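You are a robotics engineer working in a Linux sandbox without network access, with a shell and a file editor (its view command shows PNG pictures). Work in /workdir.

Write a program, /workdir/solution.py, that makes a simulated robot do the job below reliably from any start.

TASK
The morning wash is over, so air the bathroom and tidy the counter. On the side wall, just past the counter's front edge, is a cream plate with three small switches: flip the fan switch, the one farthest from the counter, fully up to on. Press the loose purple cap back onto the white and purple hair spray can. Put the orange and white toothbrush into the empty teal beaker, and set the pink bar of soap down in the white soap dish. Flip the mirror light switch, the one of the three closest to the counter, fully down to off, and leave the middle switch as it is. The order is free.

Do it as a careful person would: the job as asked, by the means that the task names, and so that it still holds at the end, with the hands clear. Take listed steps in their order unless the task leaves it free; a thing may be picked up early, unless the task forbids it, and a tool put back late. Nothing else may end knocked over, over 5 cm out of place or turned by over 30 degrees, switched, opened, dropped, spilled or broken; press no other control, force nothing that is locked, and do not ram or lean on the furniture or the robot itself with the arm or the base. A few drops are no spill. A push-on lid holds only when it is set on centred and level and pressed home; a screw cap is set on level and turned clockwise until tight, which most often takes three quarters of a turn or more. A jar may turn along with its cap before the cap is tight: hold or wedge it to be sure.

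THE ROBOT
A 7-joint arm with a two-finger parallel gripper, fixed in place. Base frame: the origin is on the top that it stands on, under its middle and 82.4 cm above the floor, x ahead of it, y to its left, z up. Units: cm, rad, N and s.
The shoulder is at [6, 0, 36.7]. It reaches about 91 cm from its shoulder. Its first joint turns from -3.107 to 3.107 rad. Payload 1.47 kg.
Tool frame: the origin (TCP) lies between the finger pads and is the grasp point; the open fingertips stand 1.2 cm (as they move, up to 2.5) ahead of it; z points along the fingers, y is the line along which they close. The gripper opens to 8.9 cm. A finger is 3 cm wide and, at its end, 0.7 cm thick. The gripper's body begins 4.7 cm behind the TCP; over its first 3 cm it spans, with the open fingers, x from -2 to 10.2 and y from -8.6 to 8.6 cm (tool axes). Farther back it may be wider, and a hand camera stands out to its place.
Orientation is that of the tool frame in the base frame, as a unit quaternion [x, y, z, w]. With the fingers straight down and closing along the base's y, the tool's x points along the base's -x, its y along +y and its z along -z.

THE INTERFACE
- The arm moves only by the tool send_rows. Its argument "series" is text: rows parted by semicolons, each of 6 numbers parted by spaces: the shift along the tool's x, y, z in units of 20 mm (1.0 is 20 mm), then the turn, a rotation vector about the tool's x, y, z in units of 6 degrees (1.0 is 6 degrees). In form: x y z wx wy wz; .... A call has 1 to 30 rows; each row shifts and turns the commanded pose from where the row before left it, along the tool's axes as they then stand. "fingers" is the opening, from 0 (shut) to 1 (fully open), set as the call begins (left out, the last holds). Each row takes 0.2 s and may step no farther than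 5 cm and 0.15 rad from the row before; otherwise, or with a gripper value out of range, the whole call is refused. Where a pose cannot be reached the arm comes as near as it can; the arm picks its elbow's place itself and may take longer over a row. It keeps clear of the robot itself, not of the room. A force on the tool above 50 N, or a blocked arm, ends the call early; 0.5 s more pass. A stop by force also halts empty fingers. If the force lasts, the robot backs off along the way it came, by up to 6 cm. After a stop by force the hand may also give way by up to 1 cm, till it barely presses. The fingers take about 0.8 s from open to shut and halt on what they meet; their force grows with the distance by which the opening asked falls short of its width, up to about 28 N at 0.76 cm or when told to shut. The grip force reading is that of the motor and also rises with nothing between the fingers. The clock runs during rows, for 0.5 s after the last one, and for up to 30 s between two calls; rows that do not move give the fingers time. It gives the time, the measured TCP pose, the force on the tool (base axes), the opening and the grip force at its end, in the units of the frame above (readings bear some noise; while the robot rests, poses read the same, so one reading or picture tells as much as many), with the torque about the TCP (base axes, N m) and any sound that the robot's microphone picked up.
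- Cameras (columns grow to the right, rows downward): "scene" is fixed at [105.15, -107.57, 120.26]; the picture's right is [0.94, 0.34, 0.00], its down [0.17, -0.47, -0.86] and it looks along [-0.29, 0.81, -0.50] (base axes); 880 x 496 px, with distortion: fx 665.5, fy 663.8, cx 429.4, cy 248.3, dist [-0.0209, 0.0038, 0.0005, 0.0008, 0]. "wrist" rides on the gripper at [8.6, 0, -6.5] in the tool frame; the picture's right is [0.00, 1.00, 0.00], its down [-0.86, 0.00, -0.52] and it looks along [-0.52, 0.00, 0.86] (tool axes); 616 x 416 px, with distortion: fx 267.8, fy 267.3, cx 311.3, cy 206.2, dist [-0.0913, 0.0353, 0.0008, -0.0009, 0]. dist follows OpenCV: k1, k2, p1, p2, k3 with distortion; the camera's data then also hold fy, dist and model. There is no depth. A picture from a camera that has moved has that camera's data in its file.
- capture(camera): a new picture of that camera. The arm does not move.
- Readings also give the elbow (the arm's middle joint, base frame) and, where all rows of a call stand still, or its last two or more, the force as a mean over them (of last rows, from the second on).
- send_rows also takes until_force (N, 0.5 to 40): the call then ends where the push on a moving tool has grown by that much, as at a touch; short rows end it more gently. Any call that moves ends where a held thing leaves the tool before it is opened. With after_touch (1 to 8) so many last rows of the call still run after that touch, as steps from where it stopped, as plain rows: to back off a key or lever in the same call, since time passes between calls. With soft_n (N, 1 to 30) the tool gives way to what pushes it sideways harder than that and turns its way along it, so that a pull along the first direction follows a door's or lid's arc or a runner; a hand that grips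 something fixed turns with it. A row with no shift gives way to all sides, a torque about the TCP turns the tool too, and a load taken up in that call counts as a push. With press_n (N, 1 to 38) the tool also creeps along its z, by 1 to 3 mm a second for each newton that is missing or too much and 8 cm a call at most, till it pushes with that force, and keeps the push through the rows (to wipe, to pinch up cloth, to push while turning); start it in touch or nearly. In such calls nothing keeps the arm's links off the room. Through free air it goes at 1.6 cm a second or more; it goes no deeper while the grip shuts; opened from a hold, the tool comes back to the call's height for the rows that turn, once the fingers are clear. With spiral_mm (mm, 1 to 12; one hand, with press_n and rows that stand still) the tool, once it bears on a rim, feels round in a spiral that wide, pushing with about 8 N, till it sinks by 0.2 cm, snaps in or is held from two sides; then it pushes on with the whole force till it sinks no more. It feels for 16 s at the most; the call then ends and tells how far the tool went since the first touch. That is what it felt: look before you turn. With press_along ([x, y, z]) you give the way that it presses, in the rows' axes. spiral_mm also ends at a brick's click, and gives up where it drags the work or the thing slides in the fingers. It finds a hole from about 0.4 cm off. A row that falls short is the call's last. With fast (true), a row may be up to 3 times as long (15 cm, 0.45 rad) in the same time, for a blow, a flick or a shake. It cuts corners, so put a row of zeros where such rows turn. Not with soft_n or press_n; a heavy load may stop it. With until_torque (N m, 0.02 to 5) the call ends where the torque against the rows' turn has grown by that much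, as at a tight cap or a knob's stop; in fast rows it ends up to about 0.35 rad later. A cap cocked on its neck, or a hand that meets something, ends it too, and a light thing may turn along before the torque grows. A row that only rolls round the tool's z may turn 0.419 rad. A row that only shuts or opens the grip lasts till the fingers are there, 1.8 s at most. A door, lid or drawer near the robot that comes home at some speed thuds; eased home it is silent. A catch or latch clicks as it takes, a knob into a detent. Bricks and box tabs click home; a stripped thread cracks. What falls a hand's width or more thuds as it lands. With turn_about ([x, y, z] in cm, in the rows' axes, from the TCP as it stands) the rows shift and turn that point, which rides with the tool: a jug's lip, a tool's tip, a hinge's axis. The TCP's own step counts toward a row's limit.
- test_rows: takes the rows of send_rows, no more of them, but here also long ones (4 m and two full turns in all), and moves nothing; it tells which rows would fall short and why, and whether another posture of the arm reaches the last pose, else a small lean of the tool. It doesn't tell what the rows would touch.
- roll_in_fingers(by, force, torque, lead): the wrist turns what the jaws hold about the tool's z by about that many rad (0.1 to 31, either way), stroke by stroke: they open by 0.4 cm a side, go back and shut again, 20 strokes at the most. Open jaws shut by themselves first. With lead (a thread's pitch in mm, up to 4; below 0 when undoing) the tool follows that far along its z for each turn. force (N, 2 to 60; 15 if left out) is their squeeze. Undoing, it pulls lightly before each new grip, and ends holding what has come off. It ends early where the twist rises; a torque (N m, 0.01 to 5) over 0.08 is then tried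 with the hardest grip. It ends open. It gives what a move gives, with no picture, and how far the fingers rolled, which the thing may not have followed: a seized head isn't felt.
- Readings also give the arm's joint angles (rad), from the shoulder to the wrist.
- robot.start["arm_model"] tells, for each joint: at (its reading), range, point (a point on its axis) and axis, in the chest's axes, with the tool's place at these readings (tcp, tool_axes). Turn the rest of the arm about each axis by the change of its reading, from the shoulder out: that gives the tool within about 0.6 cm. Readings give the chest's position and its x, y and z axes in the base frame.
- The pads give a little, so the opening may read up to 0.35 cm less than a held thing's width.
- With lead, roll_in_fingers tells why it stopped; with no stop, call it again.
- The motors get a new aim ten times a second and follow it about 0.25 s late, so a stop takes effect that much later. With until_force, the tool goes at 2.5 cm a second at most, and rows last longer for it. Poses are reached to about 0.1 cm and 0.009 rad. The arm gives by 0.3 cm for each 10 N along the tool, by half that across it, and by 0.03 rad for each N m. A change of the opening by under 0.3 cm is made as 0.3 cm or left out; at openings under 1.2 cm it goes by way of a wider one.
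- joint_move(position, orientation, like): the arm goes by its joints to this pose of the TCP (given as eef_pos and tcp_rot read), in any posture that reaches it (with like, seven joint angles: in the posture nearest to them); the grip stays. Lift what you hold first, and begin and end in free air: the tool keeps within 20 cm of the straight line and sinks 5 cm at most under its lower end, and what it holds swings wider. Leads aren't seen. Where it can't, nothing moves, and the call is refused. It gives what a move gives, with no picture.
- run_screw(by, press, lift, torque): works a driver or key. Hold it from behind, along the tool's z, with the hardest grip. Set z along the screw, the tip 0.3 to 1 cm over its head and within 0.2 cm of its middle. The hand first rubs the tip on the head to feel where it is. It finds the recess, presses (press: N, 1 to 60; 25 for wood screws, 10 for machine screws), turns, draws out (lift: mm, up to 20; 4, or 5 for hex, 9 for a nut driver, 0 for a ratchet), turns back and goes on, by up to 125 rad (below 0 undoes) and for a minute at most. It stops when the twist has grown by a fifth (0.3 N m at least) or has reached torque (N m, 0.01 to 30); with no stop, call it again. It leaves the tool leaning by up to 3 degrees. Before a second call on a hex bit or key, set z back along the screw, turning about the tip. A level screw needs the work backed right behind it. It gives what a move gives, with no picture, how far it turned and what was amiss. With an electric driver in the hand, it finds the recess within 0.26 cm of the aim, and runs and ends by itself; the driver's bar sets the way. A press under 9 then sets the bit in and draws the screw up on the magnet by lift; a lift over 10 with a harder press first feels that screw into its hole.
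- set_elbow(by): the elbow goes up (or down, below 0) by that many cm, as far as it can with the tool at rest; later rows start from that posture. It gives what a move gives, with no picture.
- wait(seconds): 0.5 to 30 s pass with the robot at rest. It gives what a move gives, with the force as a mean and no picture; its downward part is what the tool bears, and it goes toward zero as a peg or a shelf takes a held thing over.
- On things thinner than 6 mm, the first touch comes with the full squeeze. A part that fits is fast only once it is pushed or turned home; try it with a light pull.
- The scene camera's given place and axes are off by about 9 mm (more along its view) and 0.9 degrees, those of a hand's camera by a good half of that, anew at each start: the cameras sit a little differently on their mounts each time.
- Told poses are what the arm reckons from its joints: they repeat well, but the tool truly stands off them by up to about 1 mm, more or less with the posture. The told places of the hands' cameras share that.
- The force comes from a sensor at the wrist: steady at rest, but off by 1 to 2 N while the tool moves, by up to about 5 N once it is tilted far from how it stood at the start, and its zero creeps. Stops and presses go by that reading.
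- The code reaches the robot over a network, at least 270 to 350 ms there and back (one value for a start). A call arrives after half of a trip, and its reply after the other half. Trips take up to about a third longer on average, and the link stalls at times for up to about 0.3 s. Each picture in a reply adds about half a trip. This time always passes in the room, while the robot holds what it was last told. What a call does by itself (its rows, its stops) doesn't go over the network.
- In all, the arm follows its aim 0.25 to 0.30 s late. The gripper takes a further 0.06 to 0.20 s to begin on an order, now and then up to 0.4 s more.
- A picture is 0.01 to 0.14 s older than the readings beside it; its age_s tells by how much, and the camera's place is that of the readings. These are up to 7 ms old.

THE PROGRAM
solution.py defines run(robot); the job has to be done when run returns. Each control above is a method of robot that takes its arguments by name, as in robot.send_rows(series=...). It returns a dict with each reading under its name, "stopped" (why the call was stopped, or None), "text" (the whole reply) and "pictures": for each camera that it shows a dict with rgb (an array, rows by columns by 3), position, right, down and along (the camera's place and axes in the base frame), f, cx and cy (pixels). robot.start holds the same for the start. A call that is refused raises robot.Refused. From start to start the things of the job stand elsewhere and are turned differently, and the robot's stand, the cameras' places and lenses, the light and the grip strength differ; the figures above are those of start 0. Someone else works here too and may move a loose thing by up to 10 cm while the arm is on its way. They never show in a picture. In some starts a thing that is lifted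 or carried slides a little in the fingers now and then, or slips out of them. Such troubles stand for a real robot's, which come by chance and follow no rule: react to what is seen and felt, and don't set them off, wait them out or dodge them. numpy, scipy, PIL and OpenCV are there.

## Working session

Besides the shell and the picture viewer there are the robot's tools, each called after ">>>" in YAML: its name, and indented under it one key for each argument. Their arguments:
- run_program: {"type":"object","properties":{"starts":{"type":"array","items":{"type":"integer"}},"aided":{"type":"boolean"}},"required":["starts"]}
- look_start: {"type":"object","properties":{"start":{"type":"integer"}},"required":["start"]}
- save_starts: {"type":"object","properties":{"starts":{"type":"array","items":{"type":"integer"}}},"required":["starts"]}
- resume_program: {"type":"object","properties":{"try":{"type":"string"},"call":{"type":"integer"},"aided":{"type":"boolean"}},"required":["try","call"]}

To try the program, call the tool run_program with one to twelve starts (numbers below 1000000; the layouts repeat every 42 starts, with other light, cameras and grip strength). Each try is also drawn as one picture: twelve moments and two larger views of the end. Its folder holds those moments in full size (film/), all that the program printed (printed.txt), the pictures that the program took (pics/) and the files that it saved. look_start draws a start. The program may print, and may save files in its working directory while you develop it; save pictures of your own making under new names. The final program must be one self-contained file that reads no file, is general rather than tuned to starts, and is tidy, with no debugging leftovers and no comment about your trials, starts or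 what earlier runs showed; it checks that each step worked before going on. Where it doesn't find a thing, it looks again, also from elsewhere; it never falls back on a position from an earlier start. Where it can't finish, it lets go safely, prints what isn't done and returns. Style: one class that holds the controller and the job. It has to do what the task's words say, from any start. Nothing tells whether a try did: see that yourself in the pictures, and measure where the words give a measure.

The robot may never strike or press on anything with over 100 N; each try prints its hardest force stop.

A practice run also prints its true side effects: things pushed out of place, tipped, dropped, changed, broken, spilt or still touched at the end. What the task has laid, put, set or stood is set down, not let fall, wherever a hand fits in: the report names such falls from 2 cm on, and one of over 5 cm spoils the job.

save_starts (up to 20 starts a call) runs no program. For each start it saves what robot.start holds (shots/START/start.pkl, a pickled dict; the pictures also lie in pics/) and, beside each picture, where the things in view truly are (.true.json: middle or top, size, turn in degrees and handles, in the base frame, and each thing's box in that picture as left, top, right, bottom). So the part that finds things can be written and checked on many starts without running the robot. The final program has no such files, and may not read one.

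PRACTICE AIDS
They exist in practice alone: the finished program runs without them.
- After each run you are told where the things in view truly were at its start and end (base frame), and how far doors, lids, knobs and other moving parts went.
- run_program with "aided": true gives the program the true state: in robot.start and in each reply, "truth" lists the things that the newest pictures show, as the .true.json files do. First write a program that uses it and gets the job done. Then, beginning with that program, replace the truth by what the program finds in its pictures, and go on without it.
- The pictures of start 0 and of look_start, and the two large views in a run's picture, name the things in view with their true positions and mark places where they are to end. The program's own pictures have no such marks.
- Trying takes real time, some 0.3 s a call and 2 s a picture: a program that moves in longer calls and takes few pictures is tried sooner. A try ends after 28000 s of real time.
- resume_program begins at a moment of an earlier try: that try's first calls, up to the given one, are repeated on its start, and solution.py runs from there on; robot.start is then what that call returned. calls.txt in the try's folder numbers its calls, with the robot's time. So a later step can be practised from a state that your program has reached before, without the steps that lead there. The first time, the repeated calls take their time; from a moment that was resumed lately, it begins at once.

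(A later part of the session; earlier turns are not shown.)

```bash
cd /workdir; mkdir -p dev; cat > dev/tab.py <<'E'
import pickle, json, numpy as np, glob, os
for s in range(60):
    p=f'shots/{s}'
    if not os.path.exists(p): continue
    d=pickle.load(open(p+'/start.pkl','rb'))
    th={}
    for c in ('wrist','scene'):
        for t in json.load(open(p+f'/pics/000_{c}.true.json'))['things']: th[t['name']]=t
    sc=d['pictures']['scene']
    print(s,'eef',d['eef_pos'],'cam',sc['position'],np.round(sc['along'],2),'f',sc['f'],sc['rgb'].shape, d['pictures']['wrist']['f'])
    print('    ',' | '.join(f"{n[:9]} {t['centre']} {t.get('yaw',t.get('axis'))}" for n,t in sorted(th.items())))
E
python3 dev/tab.py
```

```text
0 eef [39.09, -2.69, 60.19] cam [ 105.15 -107.57  120.26] [-0.29  0.81 -0.5 ] f 665.5 (496, 880, 3) 267.8
     bar of so [20.3, 23.1, 1.5] 139.0 | fan switc [92.0, 40.2, 32.0] [-0.71, 0.71, 0.0] | hair spra [55.7, 42.7, 7.7] -50.0 | mirror li [85.5, 46.7, 33.2] [-0.71, 0.71, 0.0] | soap dish [32.5, 38.2, 1.2] 45.0 | tooth bea [65.1, 61.3, 5.0] -33.0 | toothbrus [41.1, 31.0, 0.8] 63.0
1 eef [37.33, 12.5, 58.92] cam [ 34.94 -71.46  99.64] [ 0.3   0.62 -0.73] f 665.5 (496, 880, 3) 267.8
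     bar of so [45.7, -1.9, 1.5] 77.0 | fan switc [93.4, -36.6, 32.0] [0.0, 1.0, 0.0] | hair spra [86.5, -6.4, 7.7] -20.0 | mirror li [93.4, -27.4, 33.2] [0.0, 1.0, 0.0] | soap dish [30.0, -2.7, 1.2] 23.0 | tooth bea [70.9, 4.4, 5.0] 1.0 | toothbrus [64.5, -4.3, 0.8] -88.0
2 eef [35.39, 9.22, 60.12] cam [ 31.32 -73.87 102.98] [ 0.35  0.61 -0.72] f 665.5 (496, 880, 3) 267.8
     bar of so [29.2, -0.1, 1.5] -131.0 | fan switc [93.4, -36.6, 32.0] [0.0, 1.0, 0.0] | hair spra [86.1, -4.0, 7.7] 35.0 | mirror li [93.4, -27.4, 33.2] [0.0, 1.0, 0.0] | soap dish [45.0, -3.6, 1.2] 87.0 | tooth bea [56.5, -9.8, 5.0] -147.0 | toothbrus [72.1, -10.9, 0.8] 26.0
3 eef [39.31, 22.26, 56.49] cam [104.81  -1.21  96.27] [-0.6   0.33 -0.73] f 660.5 (496, 880, 3) 267.8
     bar of so [19.6, 21.0, 1.5] -55.0 | fan switc [88.4, 36.6, 32.0] [-0.71, 0.71, 0.0] | hair spra [59.0, 55.4, 7.7] -173.0 | mirror li [81.9, 43.1, 33.2] [-0.71, 0.71, 0.0] | soap dish [29.0, 34.6, 1.2] 45.0 | tooth bea [38.9, 50.2, 5.0] 45.0 | toothbrus [50.4, 39.9, 0.8] 137.0
4 eef [32.86, -38.21, 52.52] cam [ 23.2  -93.9   79.01] [ 0.36  0.81 -0.46] f 637.8 (496, 880, 3) 267.8
     bar of so [22.7, 7.4, 1.5] 86.0 | fan switc [88.4, -36.6, 32.0] [0.0, 1.0, 0.0] | hair spra [82.3, 3.8, 7.7] 59.0 | mirror li [88.4, -27.4, 33.2] [0.0, 1.0, 0.0] | soap dish [34.7, -5.4, 1.2] 85.0 | tooth bea [70.8, -7.5, 5.0] 128.0 | toothbrus [50.4, -7.1, 0.8] 165.0
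5 eef [27.18, 28.22, 59.56] cam [ 95.59 -11.15 104.06] [-0.55  0.36 -0.76] f 552.5 (496, 880, 3) 267.8
     bar of so [24.3, 4.1, 1.5] -39.0 | fan switc [88.4, 29.6, 32.0] [-0.71, 0.71, 0.0] | hair spra [55.9, 40.2, 7.7] 29.0 | mirror li [81.9, 36.1, 33.2] [-0.71, 0.71, 0.0] | soap dish [29.0, 27.6, 1.2] 45.0 | tooth bea [40.1, 45.0, 5.0] -166.0 | toothbrus [46.4, 26.4, 0.8] -174.0
6 eef [6.64, 31.35, 60.77] cam [ 51.84 -39.43  89.64] [-0.09  0.78 -0.62] f 614.3 (496, 880, 3) 267.8
     bar of so [45.5, 26.3, 1.5] 40.0 | fan switc [81.3, 29.6, 32.0] [-0.71, 0.71, 0.0] | hair spra [42.4, 60.5, 7.7] 134.0 | mirror li [74.8, 36.1, 33.2] [-0.71, 0.71, 0.0] | soap dish [21.9, 27.6, 1.2] 45.0 | tooth bea [41.4, 36.6, 5.0] -156.0 | toothbrus [29.2, 24.5, 0.8] -139.0
7 eef [16.71, 34.03, 52.32] cam [104.06   6.12 103.55] [-0.57  0.3  -0.76] f 541.1 (496, 880, 3) 267.8
     bar of so [40.9, 22.2, 1.5] -118.0 | fan switc [92.0, 40.2, 32.0] [-0.71, 0.71, 0.0] | hair spra [61.2, 53.0, 7.7] 5.0 | mirror li [85.5, 46.7, 33.2] [-0.71, 0.71, 0.0] | refill ca [-2.5, 52.0, 18.9] 39.0 | soap dish [19.7, 20.6, 1.2] 158.0 | tooth bea [47.1, 49.3, 5.0] 116.0 | toothbrus [51.6, 40.3, 0.8] 45.0
8 eef [39.65, -15.4, 60.37] cam [  7.56 -69.73 100.52] [ 0.37  0.6  -0.71] f 623.1 (496, 880, 3) 267.8
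     bar of so [20.4, 5.7, 1.5] 13.0 | fan switc [83.4, -36.6, 32.0] [0.0, 1.0, 0.0] | hair spra [77.7, 0.5, 7.7] 30.0 | mirror li [83.4, -27.4, 33.2] [0.0, 1.0, 0.0] | soap dish [27.3, -10.4, 1.2] -124.0 | tooth bea [54.2, 0.7, 5.0] -116.0 | toothbrus [51.6, -10.9, 0.8] 4.0
9 eef [38.07, 9.07, 52.39] cam [ 68.95 -79.67  95.46] [-0.09  0.74 -0.67] f 659.3 (496, 880, 3) 267.8
     bar of so [23.7, 2.1, 1.5] -84.0 | fan switc [88.4, -36.6, 32.0] [0.0, 1.0, 0.0] | hair spra [82.5, -12.9, 7.7] -174.0 | mirror li [88.4, -27.4, 33.2] [0.0, 1.0, 0.0] | soap dish [49.5, 3.7, 1.2] -179.0 | tooth bea [61.6, -0.3, 5.0] 174.0 | toothbrus [68.3, -7.5, 0.8] -174.0
10 eef [38.41, 7.57, 56.89] cam [ 83.14 -51.69  87.51] [-0.44  0.69 -0.57] f 641.3 (496, 880, 3) 267.8
     bar of so [19.7, -2.9, 1.5] 104.0 | fan switc [84.9, 26.0, 32.0] [-0.71, 0.71, 0.0] | hair spra [49.0, 55.8, 7.7] -49.0 | mirror li [78.4, 32.5, 33.2] [-0.71, 0.71, 0.0] | soap dish [39.5, 20.4, 1.2] -60.0 | tooth bea [35.9, 41.4, 5.0] 77.0 | toothbrus [59.7, 37.0, 0.8] -145.0
11 eef [16.48, 35.03, 52.77] cam [ 52.67 -54.78  86.57] [-0.01  0.85 -0.53] f 588.6 (496, 880, 3) 267.8
     bar of so [16.1, 19.4, 1.5] -37.0 | fan switc [92.0, 40.2, 32.0] [-0.71, 0.71, 0.0] | hair spra [58.9, 59.3, 7.7] 108.0 | mirror li [85.5, 46.7, 33.2] [-0.71, 0.71, 0.0] | refill ca [-2.5, 52.0, 18.9] 39.0 | soap dish [29.1, 24.9, 1.2] -58.0 | tooth bea [54.7, 49.1, 5.0] 57.0 | toothbrus [49.8, 35.2, 0.8] 92.0
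12 eef [39.23, 24.56, 55.88] cam [ 82.67 -75.48  93.82] [-0.24  0.72 -0.65] f 505.1 (496, 880, 3) 267.8
     bar of so [27.8, 11.6, 1.5] 76.0 | fan switc [93.4, -36.6, 32.0] [0.0, 1.0, 0.0] | hair spra [61.1, -0.5, 7.7] 180.0 | mirror li [93.4, -27.4, 33.2] [0.0, 1.0, 0.0] | refill ca [35.0, 38.5, 18.9] -6.0 | soap dish [33.1, -7.8, 1.2] 5.0 | tooth bea [71.2, 4.8, 5.0] 35.0 | toothbrus [75.8, -10.2, 0.8] -27.0
13 eef [28.38, 21.95, 62.46] cam [ 34.89 -44.03  94.53] [ 0.19  0.74 -0.65] f 520.8 (496, 880, 3) 267.8
     bar of so [24.3, 18.6, 1.5] -165.0 | fan switc [88.4, 36.6, 32.0] [-0.71, 0.71, 0.0] | hair spra [59.5, 49.9, 7.7] -98.0 | mirror li [81.9, 43.1, 33.2] [-0.71, 0.71, 0.0] | soap dish [29.0, 34.6, 1.2] 45.0 | tooth bea [41.0, 52.2, 5.0] -31.0 | toothbrus [44.6, 32.9, 0.8] 8.0
14 eef [29.36, 24.34, 59.81] cam [ 87.9  -47.22  77.78] [-0.35  0.84 -0.42] f 665.5 (496, 880, 3) 267.8
     bar of so [14.1, 23.0, 1.5] 24.0 | fan switc [92.0, 40.2, 32.0] [-0.71, 0.71, 0.0] | hair spra [44.0, 36.3, 7.7] -69.0 | mirror li [85.5, 46.7, 33.2] [-0.71, 0.71, 0.0] | soap dish [32.5, 38.2, 1.2] 45.0 | tooth bea [46.9, 52.2, 5.0] -64.0 | toothbrus [62.3, 50.7, 0.8] -145.0
15 eef [1.1, -32.0, 60.68] cam [ 66.69  -3.68 111.89] [-0.41 -0.41 -0.82] f 519.9 (496, 880, 3) 267.8
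     bar of so [8.4, -21.4, 1.5] -63.0 | fan switc [33.1, -84.9, 32.0] [0.71, 0.71, 0.0] | hair spra [46.1, -52.4, 7.7] -107.0 | mirror li [39.7, -78.4, 33.2] [0.71, 0.71, 0.0] | soap dish [48.3, -37.0, 1.2] -145.0 | tooth bea [61.7, -48.8, 5.0] -34.0 | toothbrus [28.9, -47.6, 0.8] -60.0
16 eef [37.21, 14.89, 61.7] cam [ 83.03 -40.49  90.44] [-0.31  0.73 -0.61] f 665.5 (496, 880, 3) 267.8
     bar of so [25.7, 13.1, 1.5] 2.0 | fan switc [88.4, 29.6, 32.0] [-0.71, 0.71, 0.0] | hair spra [59.3, 39.7, 7.7] -3.0 | mirror li [81.9, 36.1, 33.2] [-0.71, 0.71, 0.0] | soap dish [29.0, 27.6, 1.2] 45.0 | tooth bea [42.1, 44.2, 5.0] -66.0 | toothbrus [43.5, 22.1, 0.8] 69.0
17 eef [31.51, -27.76, 58.33] cam [ 74.85 -75.74  98.35] [-0.17  0.63 -0.76] f 665.5 (496, 880, 3) 267.8
     bar of so [22.9, -8.6, 1.5] -95.0 | fan switc [93.4, -36.6, 32.0] [0.0, 1.0, 0.0] | hair spra [77.0, -1.1, 7.7] 91.0 | mirror li [93.4, -27.4, 33.2] [0.0, 1.0, 0.0] | soap dish [27.0, 11.1, 1.2] -146.0 | tooth bea [69.2, 9.3, 5.0] 135.0 | toothbrus [69.3, -7.4, 0.8] -72.0
18 eef [31.83, 3.72, 59.0] cam [ -0.84 -62.43  96.77] [ 0.54  0.51 -0.67] f 528.9 (496, 880, 3) 267.8
     bar of so [28.2, -11.3, 1.5] -118.0 | fan switc [93.4, -36.6, 32.0] [0.0, 1.0, 0.0] | hair spra [64.7, -2.9, 7.7] -70.0 | mirror li [93.4, -27.4, 33.2] [0.0, 1.0, 0.0] | soap dish [27.0, 10.6, 1.2] 151.0 | tooth bea [53.3, 2.7, 5.0] -93.0 | toothbrus [65.0, -8.0, 0.8] 0.0
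19 eef [39.02, -3.1, 59.11] cam [  23.72 -126.75   96.17] [ 0.3   0.84 -0.46] f 665.5 (496, 880, 3) 267.8
     bar of so [30.1, 7.7, 1.5] 25.0 | fan switc [93.4, -36.6, 32.0] [0.0, 1.0, 0.0] | hair spra [79.3, 0.3, 7.7] 37.0 | mirror li [93.4, -27.4, 33.2] [0.0, 1.0, 0.0] | soap dish [57.0, -0.1, 1.2] -136.0 | tooth bea [89.0, 8.6, 5.0] -20.0 | toothbrus [78.3, -12.0, 0.8] -153.0
20 eef [13.08, 40.96, 56.82] cam [ 90.05   8.15 108.11] [-0.5   0.3  -0.81] f 474.1 (496, 880, 3) 267.8
     bar of so [18.1, 19.7, 1.5] 164.0 | fan switc [84.9, 33.1, 32.0] [-0.71, 0.71, 0.0] | hair spra [48.0, 41.4, 7.7] 67.0 | mirror li [78.4, 39.6, 33.2] [-0.71, 0.71, 0.0] | refill ca [-9.5, 44.9, 18.9] 39.0 | soap dish [35.3, 21.6, 1.2] 36.0 | tooth bea [38.1, 49.1, 5.0] 128.0 | toothbrus [58.5, 40.8, 0.8] -146.0
21 eef [31.89, -38.75, 53.89] cam [ -1.4  -79.63  76.61] [ 0.62  0.64 -0.45] f 575.2 (496, 880, 3) 267.8
     bar of so [30.4, 0.4, 1.5] 65.0 | fan switc [93.4, -36.6, 32.0] [0.0, 1.0, 0.0] | hair spra [81.4, -11.1, 7.7] -80.0 | mirror li [93.4, -27.4, 33.2] [0.0, 1.0, 0.0] | soap dish [50.0, 4.0, 1.2] 0.0 | tooth bea [66.0, -2.7, 5.0] -133.0 | toothbrus [61.0, -11.2, 0.8] -8.0
22 eef [31.87, 3.36, 62.44] cam [ 88.54 -10.   107.55] [-0.39  0.42 -0.82] f 665.5 (496, 880, 3) 267.8
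     bar of so [36.2, 38.2, 1.5] -52.0 | fan switc [92.0, 40.2, 32.0] [-0.71, 0.71, 0.0] | hair spra [61.1, 55.6, 7.7] 72.0 | mirror li [85.5, 46.7, 33.2] [-0.71, 0.71, 0.0] | soap dish [13.6, 25.2, 1.2] -36.0 | tooth bea [45.1, 47.6, 5.0] 109.0 | toothbrus [52.0, 33.3, 0.8] 30.0
23 eef [39.08, -2.67, 58.69] cam [-5.0000e-02  5.9830e+01  1.0004e+02] [ 0.49 -0.45 -0.75] f 506.2 (496, 880, 3) 267.8
     bar of so [33.1, 17.5, 1.5] 98.0 | fan switc [84.9, 33.1, 32.0] [-0.71, 0.71, 0.0] | hair spra [51.0, 32.7, 7.7] 149.0 | mirror li [78.4, 39.6, 33.2] [-0.71, 0.71, 0.0] | soap dish [27.2, 28.5, 1.2] 38.0 | tooth bea [39.6, 45.1, 5.0] -108.0 | toothbrus [52.3, 44.5, 0.8] -139.0
24 eef [31.58, -5.47, 52.04] cam [ 99.28 -10.79  88.2 ] [-0.62  0.4  -0.68] f 665.5 (496, 880, 3) 267.8
     bar of so [38.0, 21.7, 1.5] 99.0 | fan switc [84.9, 33.1, 32.0] [-0.71, 0.71, 0.0] | hair spra [45.7, 40.6, 7.7] 17.0 | mirror li [78.4, 39.6, 33.2] [-0.71, 0.71, 0.0] | soap dish [25.5, 31.1, 1.2] 45.0 | tooth bea [37.8, 47.4, 5.0] 79.0 | toothbrus [58.2, 40.2, 0.8] 64.0
25 eef [30.18, -29.7, 53.69] cam [-17.19 -89.87 114.71] [ 0.57  0.56 -0.61] f 665.5 (496, 880, 3) 267.8
     bar of so [28.0, 5.0, 1.5] -21.0 | fan switc [93.4, -36.6, 32.0] [0.0, 1.0, 0.0] | hair spra [78.2, -6.3, 7.7] -39.0 | mirror li [93.4, -27.4, 33.2] [0.0, 1.0, 0.0] | soap dish [50.0, 4.0, 1.2] 0.0 | tooth bea [69.2, -6.7, 5.0] -99.0 | toothbrus [54.0, -10.6, 0.8] 5.0
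26 eef [39.61, -9.38, 54.91] cam [  33.42 -110.69   98.25] [ 0.01  0.86 -0.51] f 665.5 (496, 880, 3) 267.8
     bar of so [16.9, -12.0, 1.5] 113.0 | fan switc [84.9, 19.0, 32.0] [-0.71, 0.71, 0.0] | hair spra [57.0, 30.0, 7.7] 165.0 | mirror li [78.4, 25.5, 33.2] [-0.71, 0.71, 0.0] | soap dish [22.3, 6.3, 1.2] -107.0 | tooth bea [35.8, 27.3, 5.0] -42.0 | toothbrus [45.5, 17.2, 0.8] 171.0
27 eef [35.56, -29.0, 51.63] cam [ 42.18  45.52 103.18] [ 0.13 -0.66 -0.74] f 531.4 (496, 880, 3) 267.8
     bar of so [25.4, -5.4, 1.5] -19.0 | fan switc [83.4, -36.6, 32.0] [0.0, 1.0, 0.0] | hair spra [78.4, -4.0, 7.7] -112.0 | mirror li [83.4, -27.4, 33.2] [0.0, 1.0, 0.0] | soap dish [39.7, -6.9, 1.2] 30.0 | tooth bea [59.3, 5.8, 5.0] 4.0 | toothbrus [63.3, -9.0, 0.8] 164.0
28 eef [22.32, 40.53, 58.79] cam [ 90.09 -26.06  96.49] [-0.4   0.65 -0.65] f 598.8 (496, 880, 3) 267.8
     bar of so [28.9, 10.2, 1.5] -166.0 | fan switc [88.4, 29.6, 32.0] [-0.71, 0.71, 0.0] | hair spra [64.1, 37.3, 7.7] 131.0 | mirror li [81.9, 36.1, 33.2] [-0.71, 0.71, 0.0] | soap dish [29.0, 27.6, 1.2] 45.0 | tooth bea [39.0, 35.2, 5.0] -72.0 | toothbrus [51.2, 36.8, 0.8] 119.0
29 eef [32.81, -14.84, 56.5] cam [-35.87 -77.72  82.72] [ 0.62  0.58 -0.53] f 512.5 (496, 880, 3) 267.8
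     bar of so [1.8, -19.9, 1.5] 112.0 | fan switc [73.4, -46.6, 32.0] [0.0, 1.0, 0.0] | hair spra [60.0, -18.3, 7.7] 29.0 | mirror li [73.4, -37.4, 33.2] [0.0, 1.0, 0.0] | soap dish [26.3, -20.2, 1.2] 178.0 | tooth bea [43.1, -10.7, 5.0] 81.0 | toothbrus [51.6, -15.3, 0.8] 79.0
30 eef [31.94, 2.59, 60.99] cam [ 30.09  36.28 104.31] [ 0.26 -0.56 -0.79] f 448.7 (496, 880, 3) 267.8
     bar of so [31.7, -7.7, 1.5] -125.0 | fan switc [83.4, -36.6, 32.0] [0.0, 1.0, 0.0] | hair spra [80.3, -0.8, 7.7] 38.0 | mirror li [83.4, -27.4, 33.2] [0.0, 1.0, 0.0] | soap dish [40.0, 4.0, 1.2] 0.0 | tooth bea [59.9, 10.4, 5.0] 172.0 | toothbrus [61.2, -5.0, 0.8] 131.0
31 eef [33.86, -26.41, 53.04] cam [ 1.2000e-01 -1.4686e+02  1.2999e+02] [ 0.28  0.77 -0.57] f 665.5 (496, 880, 3) 267.8
     bar of so [21.7, -10.7, 1.5] -38.0 | fan switc [93.4, -36.6, 32.0] [0.0, 1.0, 0.0] | hair spra [66.3, 7.0, 7.7] 58.0 | mirror li [93.4, -27.4, 33.2] [0.0, 1.0, 0.0] | soap dish [28.7, 10.9, 1.2] 87.0 | tooth bea [89.0, -3.6, 5.0] -87.0 | toothbrus [54.6, -4.6, 0.8] -160.0
32 eef [37.54, 11.15, 54.83] cam [ 82.25 -77.58 106.77] [-0.33  0.75 -0.57] f 665.5 (496, 880, 3) 267.8
     bar of so [20.4, 7.1, 1.5] 120.0 | fan switc [84.9, 33.1, 32.0] [-0.71, 0.71, 0.0] | hair spra [59.2, 52.2, 7.7] -145.0 | mirror li [78.4, 39.6, 33.2] [-0.71, 0.71, 0.0] | soap dish [27.2, 23.0, 1.2] -53.0 | tooth bea [39.5, 48.6, 5.0] -141.0 | toothbrus [50.0, 33.9, 0.8] -145.0
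33 eef [38.54, -7.06, 52.63] cam [119.09 -39.79 115.82] [-0.53  0.54 -0.65] f 665.5 (496, 880, 3) 267.8
     bar of so [33.5, 36.3, 1.5] 89.0 | fan switc [92.0, 40.2, 32.0] [-0.71, 0.71, 0.0] | hair spra [67.9, 51.6, 7.7] 99.0 | mirror li [85.5, 46.7, 33.2] [-0.71, 0.71, 0.0] | soap dish [22.2, 18.7, 1.2] -169.0 | tooth bea [41.0, 43.9, 5.0] -125.0 | toothbrus [48.7, 29.7, 0.8] 56.0
34 eef [18.3, 34.63, 62.3] cam [ 87.19 -45.66  78.02] [-0.33  0.83 -0.45] f 603.9 (496, 880, 3) 267.8
     bar of so [23.2, 17.2, 1.5] -104.0 | fan switc [92.0, 40.2, 32.0] [-0.71, 0.71, 0.0] | hair spra [66.3, 55.2, 7.7] 134.0 | mirror li [85.5, 46.7, 33.2] [-0.71, 0.71, 0.0] | soap dish [32.5, 38.2, 1.2] 45.0 | tooth bea [46.0, 52.4, 5.0] -124.0 | toothbrus [42.8, 33.9, 0.8] 33.0
35 eef [31.35, -6.65, 62.6] cam [ 95.56 -33.86  94.09] [-0.53  0.56 -0.64] f 665.5 (496, 880, 3) 267.8
     bar of so [22.6, -0.2, 1.5] -52.0 | fan switc [88.4, 29.6, 32.0] [-0.71, 0.71, 0.0] | hair spra [40.9, 32.8, 7.7] -167.0 | mirror li [81.9, 36.1, 33.2] [-0.71, 0.71, 0.0] | soap dish [29.0, 27.6, 1.2] 45.0 | tooth bea [45.1, 41.9, 5.0] 45.0 | toothbrus [32.2, 10.7, 0.8] 92.0
36 eef [27.46, -27.93, 61.65] cam [ -7.24 -64.69  93.  ] [ 0.57  0.56 -0.61] f 557.6 (496, 880, 3) 267.8
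     bar of so [25.2, -4.2, 1.5] -153.0 | fan switc [93.4, -36.6, 32.0] [0.0, 1.0, 0.0] | hair spra [86.7, -10.5, 7.7] -32.0 | mirror li [93.4, -27.4, 33.2] [0.0, 1.0, 0.0] | soap dish [42.8, -2.9, 1.2] 50.0 | tooth bea [70.0, 4.0, 5.0] -134.0 | toothbrus [68.3, -9.6, 0.8] 18.0
37 eef [43.77, 15.01, 55.35] cam [ 29.27 -51.69  87.65] [ 0.24  0.78 -0.58] f 496.0 (496, 880, 3) 267.8
     bar of so [24.5, 14.6, 1.5] 72.0 | fan switc [92.0, 40.2, 32.0] [-0.71, 0.71, 0.0] | hair spra [63.6, 58.5, 7.7] 8.0 | mirror li [85.5, 46.7, 33.2] [-0.71, 0.71, 0.0] | soap dish [32.5, 38.2, 1.2] 45.0 | tooth bea [43.3, 56.0, 5.0] 104.0 | toothbrus [65.1, 45.3, 0.8] -132.0
38 eef [43.11, 20.86, 55.99] cam [ 70.61 -67.4  106.85] [-0.06  0.54 -0.84] f 665.5 (496, 880, 3) 267.8
     bar of so [27.6, -6.2, 1.5] 123.0 | fan switc [93.4, -36.6, 32.0] [0.0, 1.0, 0.0] | hair spra [70.0, -0.9, 7.7] -2.0 | mirror li [93.4, -27.4, 33.2] [0.0, 1.0, 0.0] | refill ca [35.0, 38.5, 18.9] -6.0 | soap dish [43.1, -8.0, 1.2] -69.0 | tooth bea [60.7, 3.5, 5.0] -44.0 | toothbrus [61.7, -11.1, 0.8] 155.0
39 eef [18.03, -45.07, 53.16] cam [ -72.13 -116.98   96.62] [ 0.69  0.55 -0.47] f 665.5 (496, 880, 3) 267.8
     bar of so [9.5, -18.0, 1.5] -103.0 | fan switc [29.6, -88.4, 32.0] [0.71, 0.71, 0.0] | hair spra [38.8, -63.6, 7.7] -104.0 | mirror li [36.1, -81.9, 33.2] [0.71, 0.71, 0.0] | soap dish [20.0, -26.7, 1.2] -161.0 | tooth bea [51.8, -59.4, 5.0] 111.0 | toothbrus [36.1, -46.4, 0.8] -82.0
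40 eef [9.9, 30.43, 62.25] cam [104.4   -9.88  96.37] [-0.61  0.49 -0.63] f 546.5 (496, 880, 3) 267.8
     bar of so [13.9, 24.2, 1.5] -5.0 | fan switc [92.0, 40.2, 32.0] [-0.71, 0.71, 0.0] | hair spra [67.0, 56.8, 7.7] 9.0 | mirror li [85.5, 46.7, 33.2] [-0.71, 0.71, 0.0] | soap dish [40.5, 32.2, 1.2] 170.0 | tooth bea [42.7, 57.3, 5.0] 71.0 | toothbrus [59.9, 43.6, 0.8] -145.0
41 eef [22.69, 31.96, 60.94] cam [ 47.28 -52.03  88.99] [ 0.05  0.81 -0.58] f 554.3 (496, 880, 3) 267.8
     bar of so [20.4, 17.3, 1.5] 75.0 | fan switc [88.4, 36.6, 32.0] [-0.71, 0.71, 0.0] | hair spra [55.0, 56.8, 7.7] -30.0 | mirror li [81.9, 43.1, 33.2] [-0.71, 0.71, 0.0] | soap dish [35.4, 24.0, 1.2] 6.0 | tooth bea [42.0, 45.0, 5.0] 115.0 | toothbrus [54.4, 42.8, 0.8] 64.0
42 eef [19.24, 34.09, 61.34] cam [ 59.76 -32.29 105.65] [-0.06  0.68 -0.73] f 665.5 (496, 880, 3) 267.8
     bar of so [20.3, 23.1, 1.5] 139.0 | fan switc [92.0, 40.2, 32.0] [-0.71, 0.71, 0.0] | hair spra [55.7, 42.7, 7.7] -50.0 | mirror li [85.5, 46.7, 33.2] [-0.71, 0.71, 0.0] | soap dish [32.5, 38.2, 1.2] 45.0 | tooth bea [65.1, 61.3, 5.0] -33.0 | toothbrus [41.1, 31.0, 0.8] 63.0
43 eef [45.58, -13.24, 52.83] cam [ -8.73 -94.69 106.97] [ 0.52  0.62 -0.59] f 665.5 (496, 880, 3) 267.8
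     bar of so [45.7, -1.9, 1.5] 77.0 | fan switc [93.4, -36.6, 32.0] [0.0, 1.0, 0.0] | hair spra [86.5, -6.4, 7.7] -20.0 | mirror li [93.4, -27.4, 33.2] [0.0, 1.0, 0.0] | soap dish [30.0, -2.7, 1.2] 23.0 | tooth bea [70.9, 4.4, 5.0] 1.0 | toothbrus [64.5, -4.3, 0.8] -88.0
44 eef [30.11, 10.86, 52.71] cam [ 22.54 -90.1   80.65] [ 0.42  0.77 -0.48] f 632.6 (496, 880, 3) 267.8
     bar of so [29.2, -0.1, 1.5] -131.0 | fan switc [93.4, -36.6, 32.0] [0.0, 1.0, 0.0] | hair spra [86.1, -4.0, 7.7] 35.0 | mirror li [93.4, -27.4, 33.2] [0.0, 1.0, 0.0] | refill ca [35.0, 38.5, 18.9] -6.0 | soap dish [45.0, -3.6, 1.2] 87.0 | tooth bea [56.5, -9.8, 5.0] -147.0 | toothbrus [72.1, -10.9, 0.8] 26.0
45 eef [35.56, 4.12, 55.53] cam [ 60.7  -51.49  84.14] [-0.08  0.85 -0.52] f 607.9 (496, 880, 3) 267.8
     bar of so [19.6, 21.0, 1.5] -55.0 | fan switc [88.4, 36.6, 32.0] [-0.71, 0.71, 0.0] | hair spra [59.0, 55.4, 7.7] -173.0 | mirror li [81.9, 43.1, 33.2] [-0.71, 0.71, 0.0] | soap dish [29.0, 34.6, 1.2] 45.0 | tooth bea [38.9, 50.2, 5.0] 45.0 | toothbrus [50.4, 39.9, 0.8] 137.0
46 eef [23.18, -30.12, 52.37] cam [ 68.96 -68.91 105.14] [-0.18  0.53 -0.83] f 665.5 (496, 880, 3) 267.8
     bar of so [22.7, 7.4, 1.5] 86.0 | fan switc [88.4, -36.6, 32.0] [0.0, 1.0, 0.0] | hair spra [82.3, 3.8, 7.7] 59.0 | mirror li [88.4, -27.4, 33.2] [0.0, 1.0, 0.0] | soap dish [34.7, -5.4, 1.2] 85.0 | tooth bea [70.8, -7.5, 5.0] 128.0 | toothbrus [50.4, -7.1, 0.8] 165.0
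47 eef [29.62, 28.36, 52.17] cam [ 79.62 -54.15  81.91] [-0.37  0.77 -0.51] f 630.2 (496, 880, 3) 267.8
     bar of so [24.3, 4.1, 1.5] -39.0 | fan switc [88.4, 29.6, 32.0] [-0.71, 0.71, 0.0] | hair spra [55.9, 40.2, 7.7] 28.0 | mirror li [81.9, 36.1, 33.2] [-0.71, 0.71, 0.0] | soap dish [29.0, 27.6, 1.2] 45.0 | tooth bea [40.1, 45.0, 5.0] -166.0 | toothbrus [46.4, 26.4, 0.8] -174.0
48 eef [30.53, 24.55, 59.58] cam [ 27.31 -45.37  81.93] [ 0.24  0.8  -0.55] f 519.5 (496, 880, 3) 267.8
     bar of so [45.5, 26.3, 1.5] 40.0 | fan switc [81.3, 29.6, 32.0] [-0.71, 0.71, 0.0] | hair spra [42.4, 60.5, 7.7] 134.0 | mirror li [74.8, 36.1, 33.2] [-0.71, 0.71, 0.0] | soap dish [21.9, 27.6, 1.2] 45.0 | tooth bea [41.4, 36.6, 5.0] -156.0 | toothbrus [29.2, 24.5, 0.8] -139.0
49 eef [34.14, 26.76, 60.2] cam [ 41.27 -51.9   78.14] [ 0.1   0.86 -0.5 ] f 502.7 (496, 880, 3) 267.8
     bar of so [40.9, 22.2, 1.5] -118.0 | fan switc [91.9, 40.2, 32.0] [-0.71, 0.71, 0.0] | hair spra [61.2, 53.0, 7.7] 5.0 | mirror li [85.4, 46.7, 33.2] [-0.71, 0.71, 0.0] | soap dish [19.7, 20.6, 1.2] 158.0 | tooth bea [47.1, 49.4, 5.0] 116.0 | toothbrus [51.6, 40.3, 0.8] 45.0
50 eef [34.84, 11.23, 58.09] cam [-16.19 -67.03  85.76] [ 0.65  0.52 -0.56] f 517.6 (496, 880, 3) 267.8
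     bar of so [20.4, 5.7, 1.5] 13.0 | fan switc [83.4, -36.6, 32.0] [0.0, 1.0, 0.0] | hair spra [77.7, 0.5, 7.7] 30.0 | mirror li [83.4, -27.4, 33.2] [0.0, 1.0, 0.0] | soap dish [27.3, -10.4, 1.2] -124.0 | tooth bea [54.2, 0.7, 5.0] -116.0 | toothbrus [51.6, -10.9, 0.8] 4.0
51 eef [38.5, -15.03, 57.25] cam [ 25.74  40.74 107.1 ] [ 0.16 -0.61 -0.77] f 497.3 (496, 880, 3) 267.8
     bar of so [23.7, 2.1, 1.5] -84.0 | fan switc [88.4, -36.6, 32.0] [0.0, 1.0, 0.0] | hair spra [82.5, -12.9, 7.7] -174.0 | mirror li [88.4, -27.4, 33.2] [0.0, 1.0, 0.0] | soap dish [49.5, 3.7, 1.2] -179.0 | tooth bea [61.6, -0.3, 5.0] 174.0 | toothbrus [68.3, -7.5, 0.8] -174.0
52 eef [37.55, 11.13, 52.72] cam [ 27.67 -72.15  80.86] [ 0.07  0.86 -0.51] f 511.8 (496, 880, 3) 267.8
     bar of so [19.7, -2.9, 1.5] 104.0 | fan switc [84.9, 26.0, 32.0] [-0.71, 0.71, 0.0] | hair spra [49.0, 55.8, 7.7] -49.0 | mirror li [78.4, 32.5, 33.2] [-0.71, 0.71, 0.0] | soap dish [39.5, 20.4, 1.2] -60.0 | tooth bea [35.9, 41.4, 5.0] 77.0 | toothbrus [59.8, 37.0, 0.8] -145.0
53 eef [48.64, 21.99, 52.21] cam [ 92.94 -42.54  81.59] [-0.39  0.78 -0.48] f 665.5 (496, 880, 3) 267.8
     bar of so [16.1, 19.4, 1.5] -37.0 | fan switc [92.0, 40.2, 32.0] [-0.71, 0.71, 0.0] | hair spra [58.9, 59.3, 7.7] 108.0 | mirror li [85.5, 46.7, 33.2] [-0.71, 0.71, 0.0] | soap dish [29.1, 24.9, 1.2] -58.0 | tooth bea [54.7, 49.1, 5.0] 57.0 | toothbrus [49.8, 35.2, 0.8] 92.0
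54 eef [40.34, 2.59, 52.25] cam [  79.56 -104.48  118.79] [-0.13  0.73 -0.67] f 665.5 (496, 880, 3) 267.8
     bar of so [27.8, 11.6, 1.5] 76.0 | fan switc [93.4, -36.6, 32.0] [0.0, 1.0, 0.0] | hair spra [61.1, -0.5, 7.7] 180.0 | mirror li [93.4, -27.4, 33.2] [0.0, 1.0, 0.0] | soap dish [33.1, -7.8, 1.2] 5.0 | tooth bea [71.2, 4.8, 5.0] 35.0 | toothbrus [75.8, -10.2, 0.8] -27.0
55 eef [8.08, 31.04, 61.98] cam [ 56.82 -53.94  78.82] [-0.1   0.87 -0.48] f 570.6 (496, 880, 3) 267.8
     bar of so [24.3, 18.6, 1.5] -165.0 | fan switc [88.4, 36.6, 32.0] [-0.71, 0.71, 0.0] | hair spra [59.5, 49.9, 7.7] -98.0 | mirror li [81.9, 43.1, 33.2] [-0.71, 0.71, 0.0] | soap dish [29.0, 34.6, 1.2] 45.0 | tooth bea [41.0, 52.2, 5.0] -31.0 | toothbrus [44.6, 32.9, 0.8] 8.0
56 eef [19.02, 42.19, 55.6] cam [ 32.48 -46.37  96.43] [ 0.17  0.76 -0.63] f 550.1 (496, 880, 3) 267.8
     bar of so [14.1, 23.0, 1.5] 24.0 | fan switc [92.0, 40.2, 32.0] [-0.71, 0.71, 0.0] | hair spra [44.0, 36.3, 7.7] -69.0 | mirror li [85.5, 46.7, 33.2] [-0.71, 0.71, 0.0] | refill ca [-2.5, 52.0, 18.9] 39.0 | soap dish [32.5, 38.2, 1.2] 45.0 | tooth bea [46.9, 52.2, 5.0] -64.0 | toothbrus [62.3, 50.7, 0.8] -145.0
57 eef [38.33, -8.3, 54.94] cam [-37.72 -93.74  78.21] [ 0.68  0.56 -0.47] f 655.3 (496, 880, 3) 267.8
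     bar of so [8.4, -21.4, 1.5] -63.0 | fan switc [33.1, -84.9, 32.0] [0.71, 0.71, 0.0] | hair spra [46.1, -52.4, 7.7] -107.0 | mirror li [39.7, -78.4, 33.2] [0.71, 0.71, 0.0] | refill ca [44.9, 9.6, 18.9] -51.0 | soap dish [48.3, -37.0, 1.2] -145.0 | tooth bea [61.7, -48.8, 5.0] -34.0 | toothbrus [28.9, -47.6, 0.8] -60.0
58 eef [40.39, 22.58, 53.6] cam [ 75.49 -88.8   92.06] [-0.17  0.87 -0.46] f 665.5 (496, 880, 3) 267.8
     bar of so [25.7, 13.1, 1.5] 2.0 | fan switc [88.4, 29.6, 32.0] [-0.71, 0.71, 0.0] | hair spra [59.3, 39.7, 7.7] -4.0 | mirror li [81.9, 36.1, 33.2] [-0.71, 0.71, 0.0] | soap dish [29.0, 27.6, 1.2] 45.0 | tooth bea [42.1, 44.2, 5.0] -67.0 | toothbrus [43.5, 22.1, 0.8] 69.0
59 eef [25.21, -28.14, 52.34] cam [  -0.62 -109.15  104.65] [ 0.44  0.71 -0.56] f 665.5 (496, 880, 3) 267.8
     bar of so [22.9, -8.6, 1.5] -95.0 | fan switc [93.4, -36.6, 32.0] [0.0, 1.0, 0.0] | hair spra [77.0, -1.1, 7.7] 91.0 | mirror li [93.4, -27.4, 33.2] [0.0, 1.0, 0.0] | soap dish [27.0, 11.1, 1.2] -146.0 | tooth bea [69.2, 9.3, 5.0] 135.0 | toothbrus [69.3, -7.4, 0.8] -72.0
```

```bash
cd /workdir; cat > dev/sheet.py <<'E'
import sys, cv2, numpy as np
def sheet(paths, cols, out, scale=1.0, labels=None):
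    ims=[]
    for i,p in enumerate(paths):
        im=cv2.imread(p) if isinstance(p,str) else p.copy()
        im=cv2.resize(im,None,fx=scale,fy=scale,interpolation=cv2.INTER_AREA if scale<1 else cv2.INTER_CUBIC)
        if labels is not None: cv2.putText(im,str(labels[i]),(4,18),0,0.6,(0,255,255),2)
        ims.append(im)
    h=max(i.shape[0] for i in ims); w=max(i.shape[1] for i in ims)
    rows=(len(ims)+cols-1)//cols
    S=np.zeros((rows*h,cols*w,3),np.uint8)
    for i,im in enumerate(ims):
        S[i//cols*h:i//cols*h+im.shape[0], i%cols*w:i%cols*w+im.shape[1]]=im
    cv2.imwrite(out,S)
if __name__=='__main__':
    cam=sys.argv[1]; ss=list(map(int,sys.argv[3:]))
    sheet([f'shots/{s}/pics/000_{cam}.png' for s in ss],3,sys.argv[2],0.72 if cam=='scene' else 0.9,ss)
E
mkdir -p view; python3 dev/sheet.py scene view/s1.png 2 3 4 5 7 9 15 19 23 27 29 31; python3 dev/sheet.py wrist view/w1.png 1 2 3 5 7 9 15 19 23
```

```text
(no output)
```

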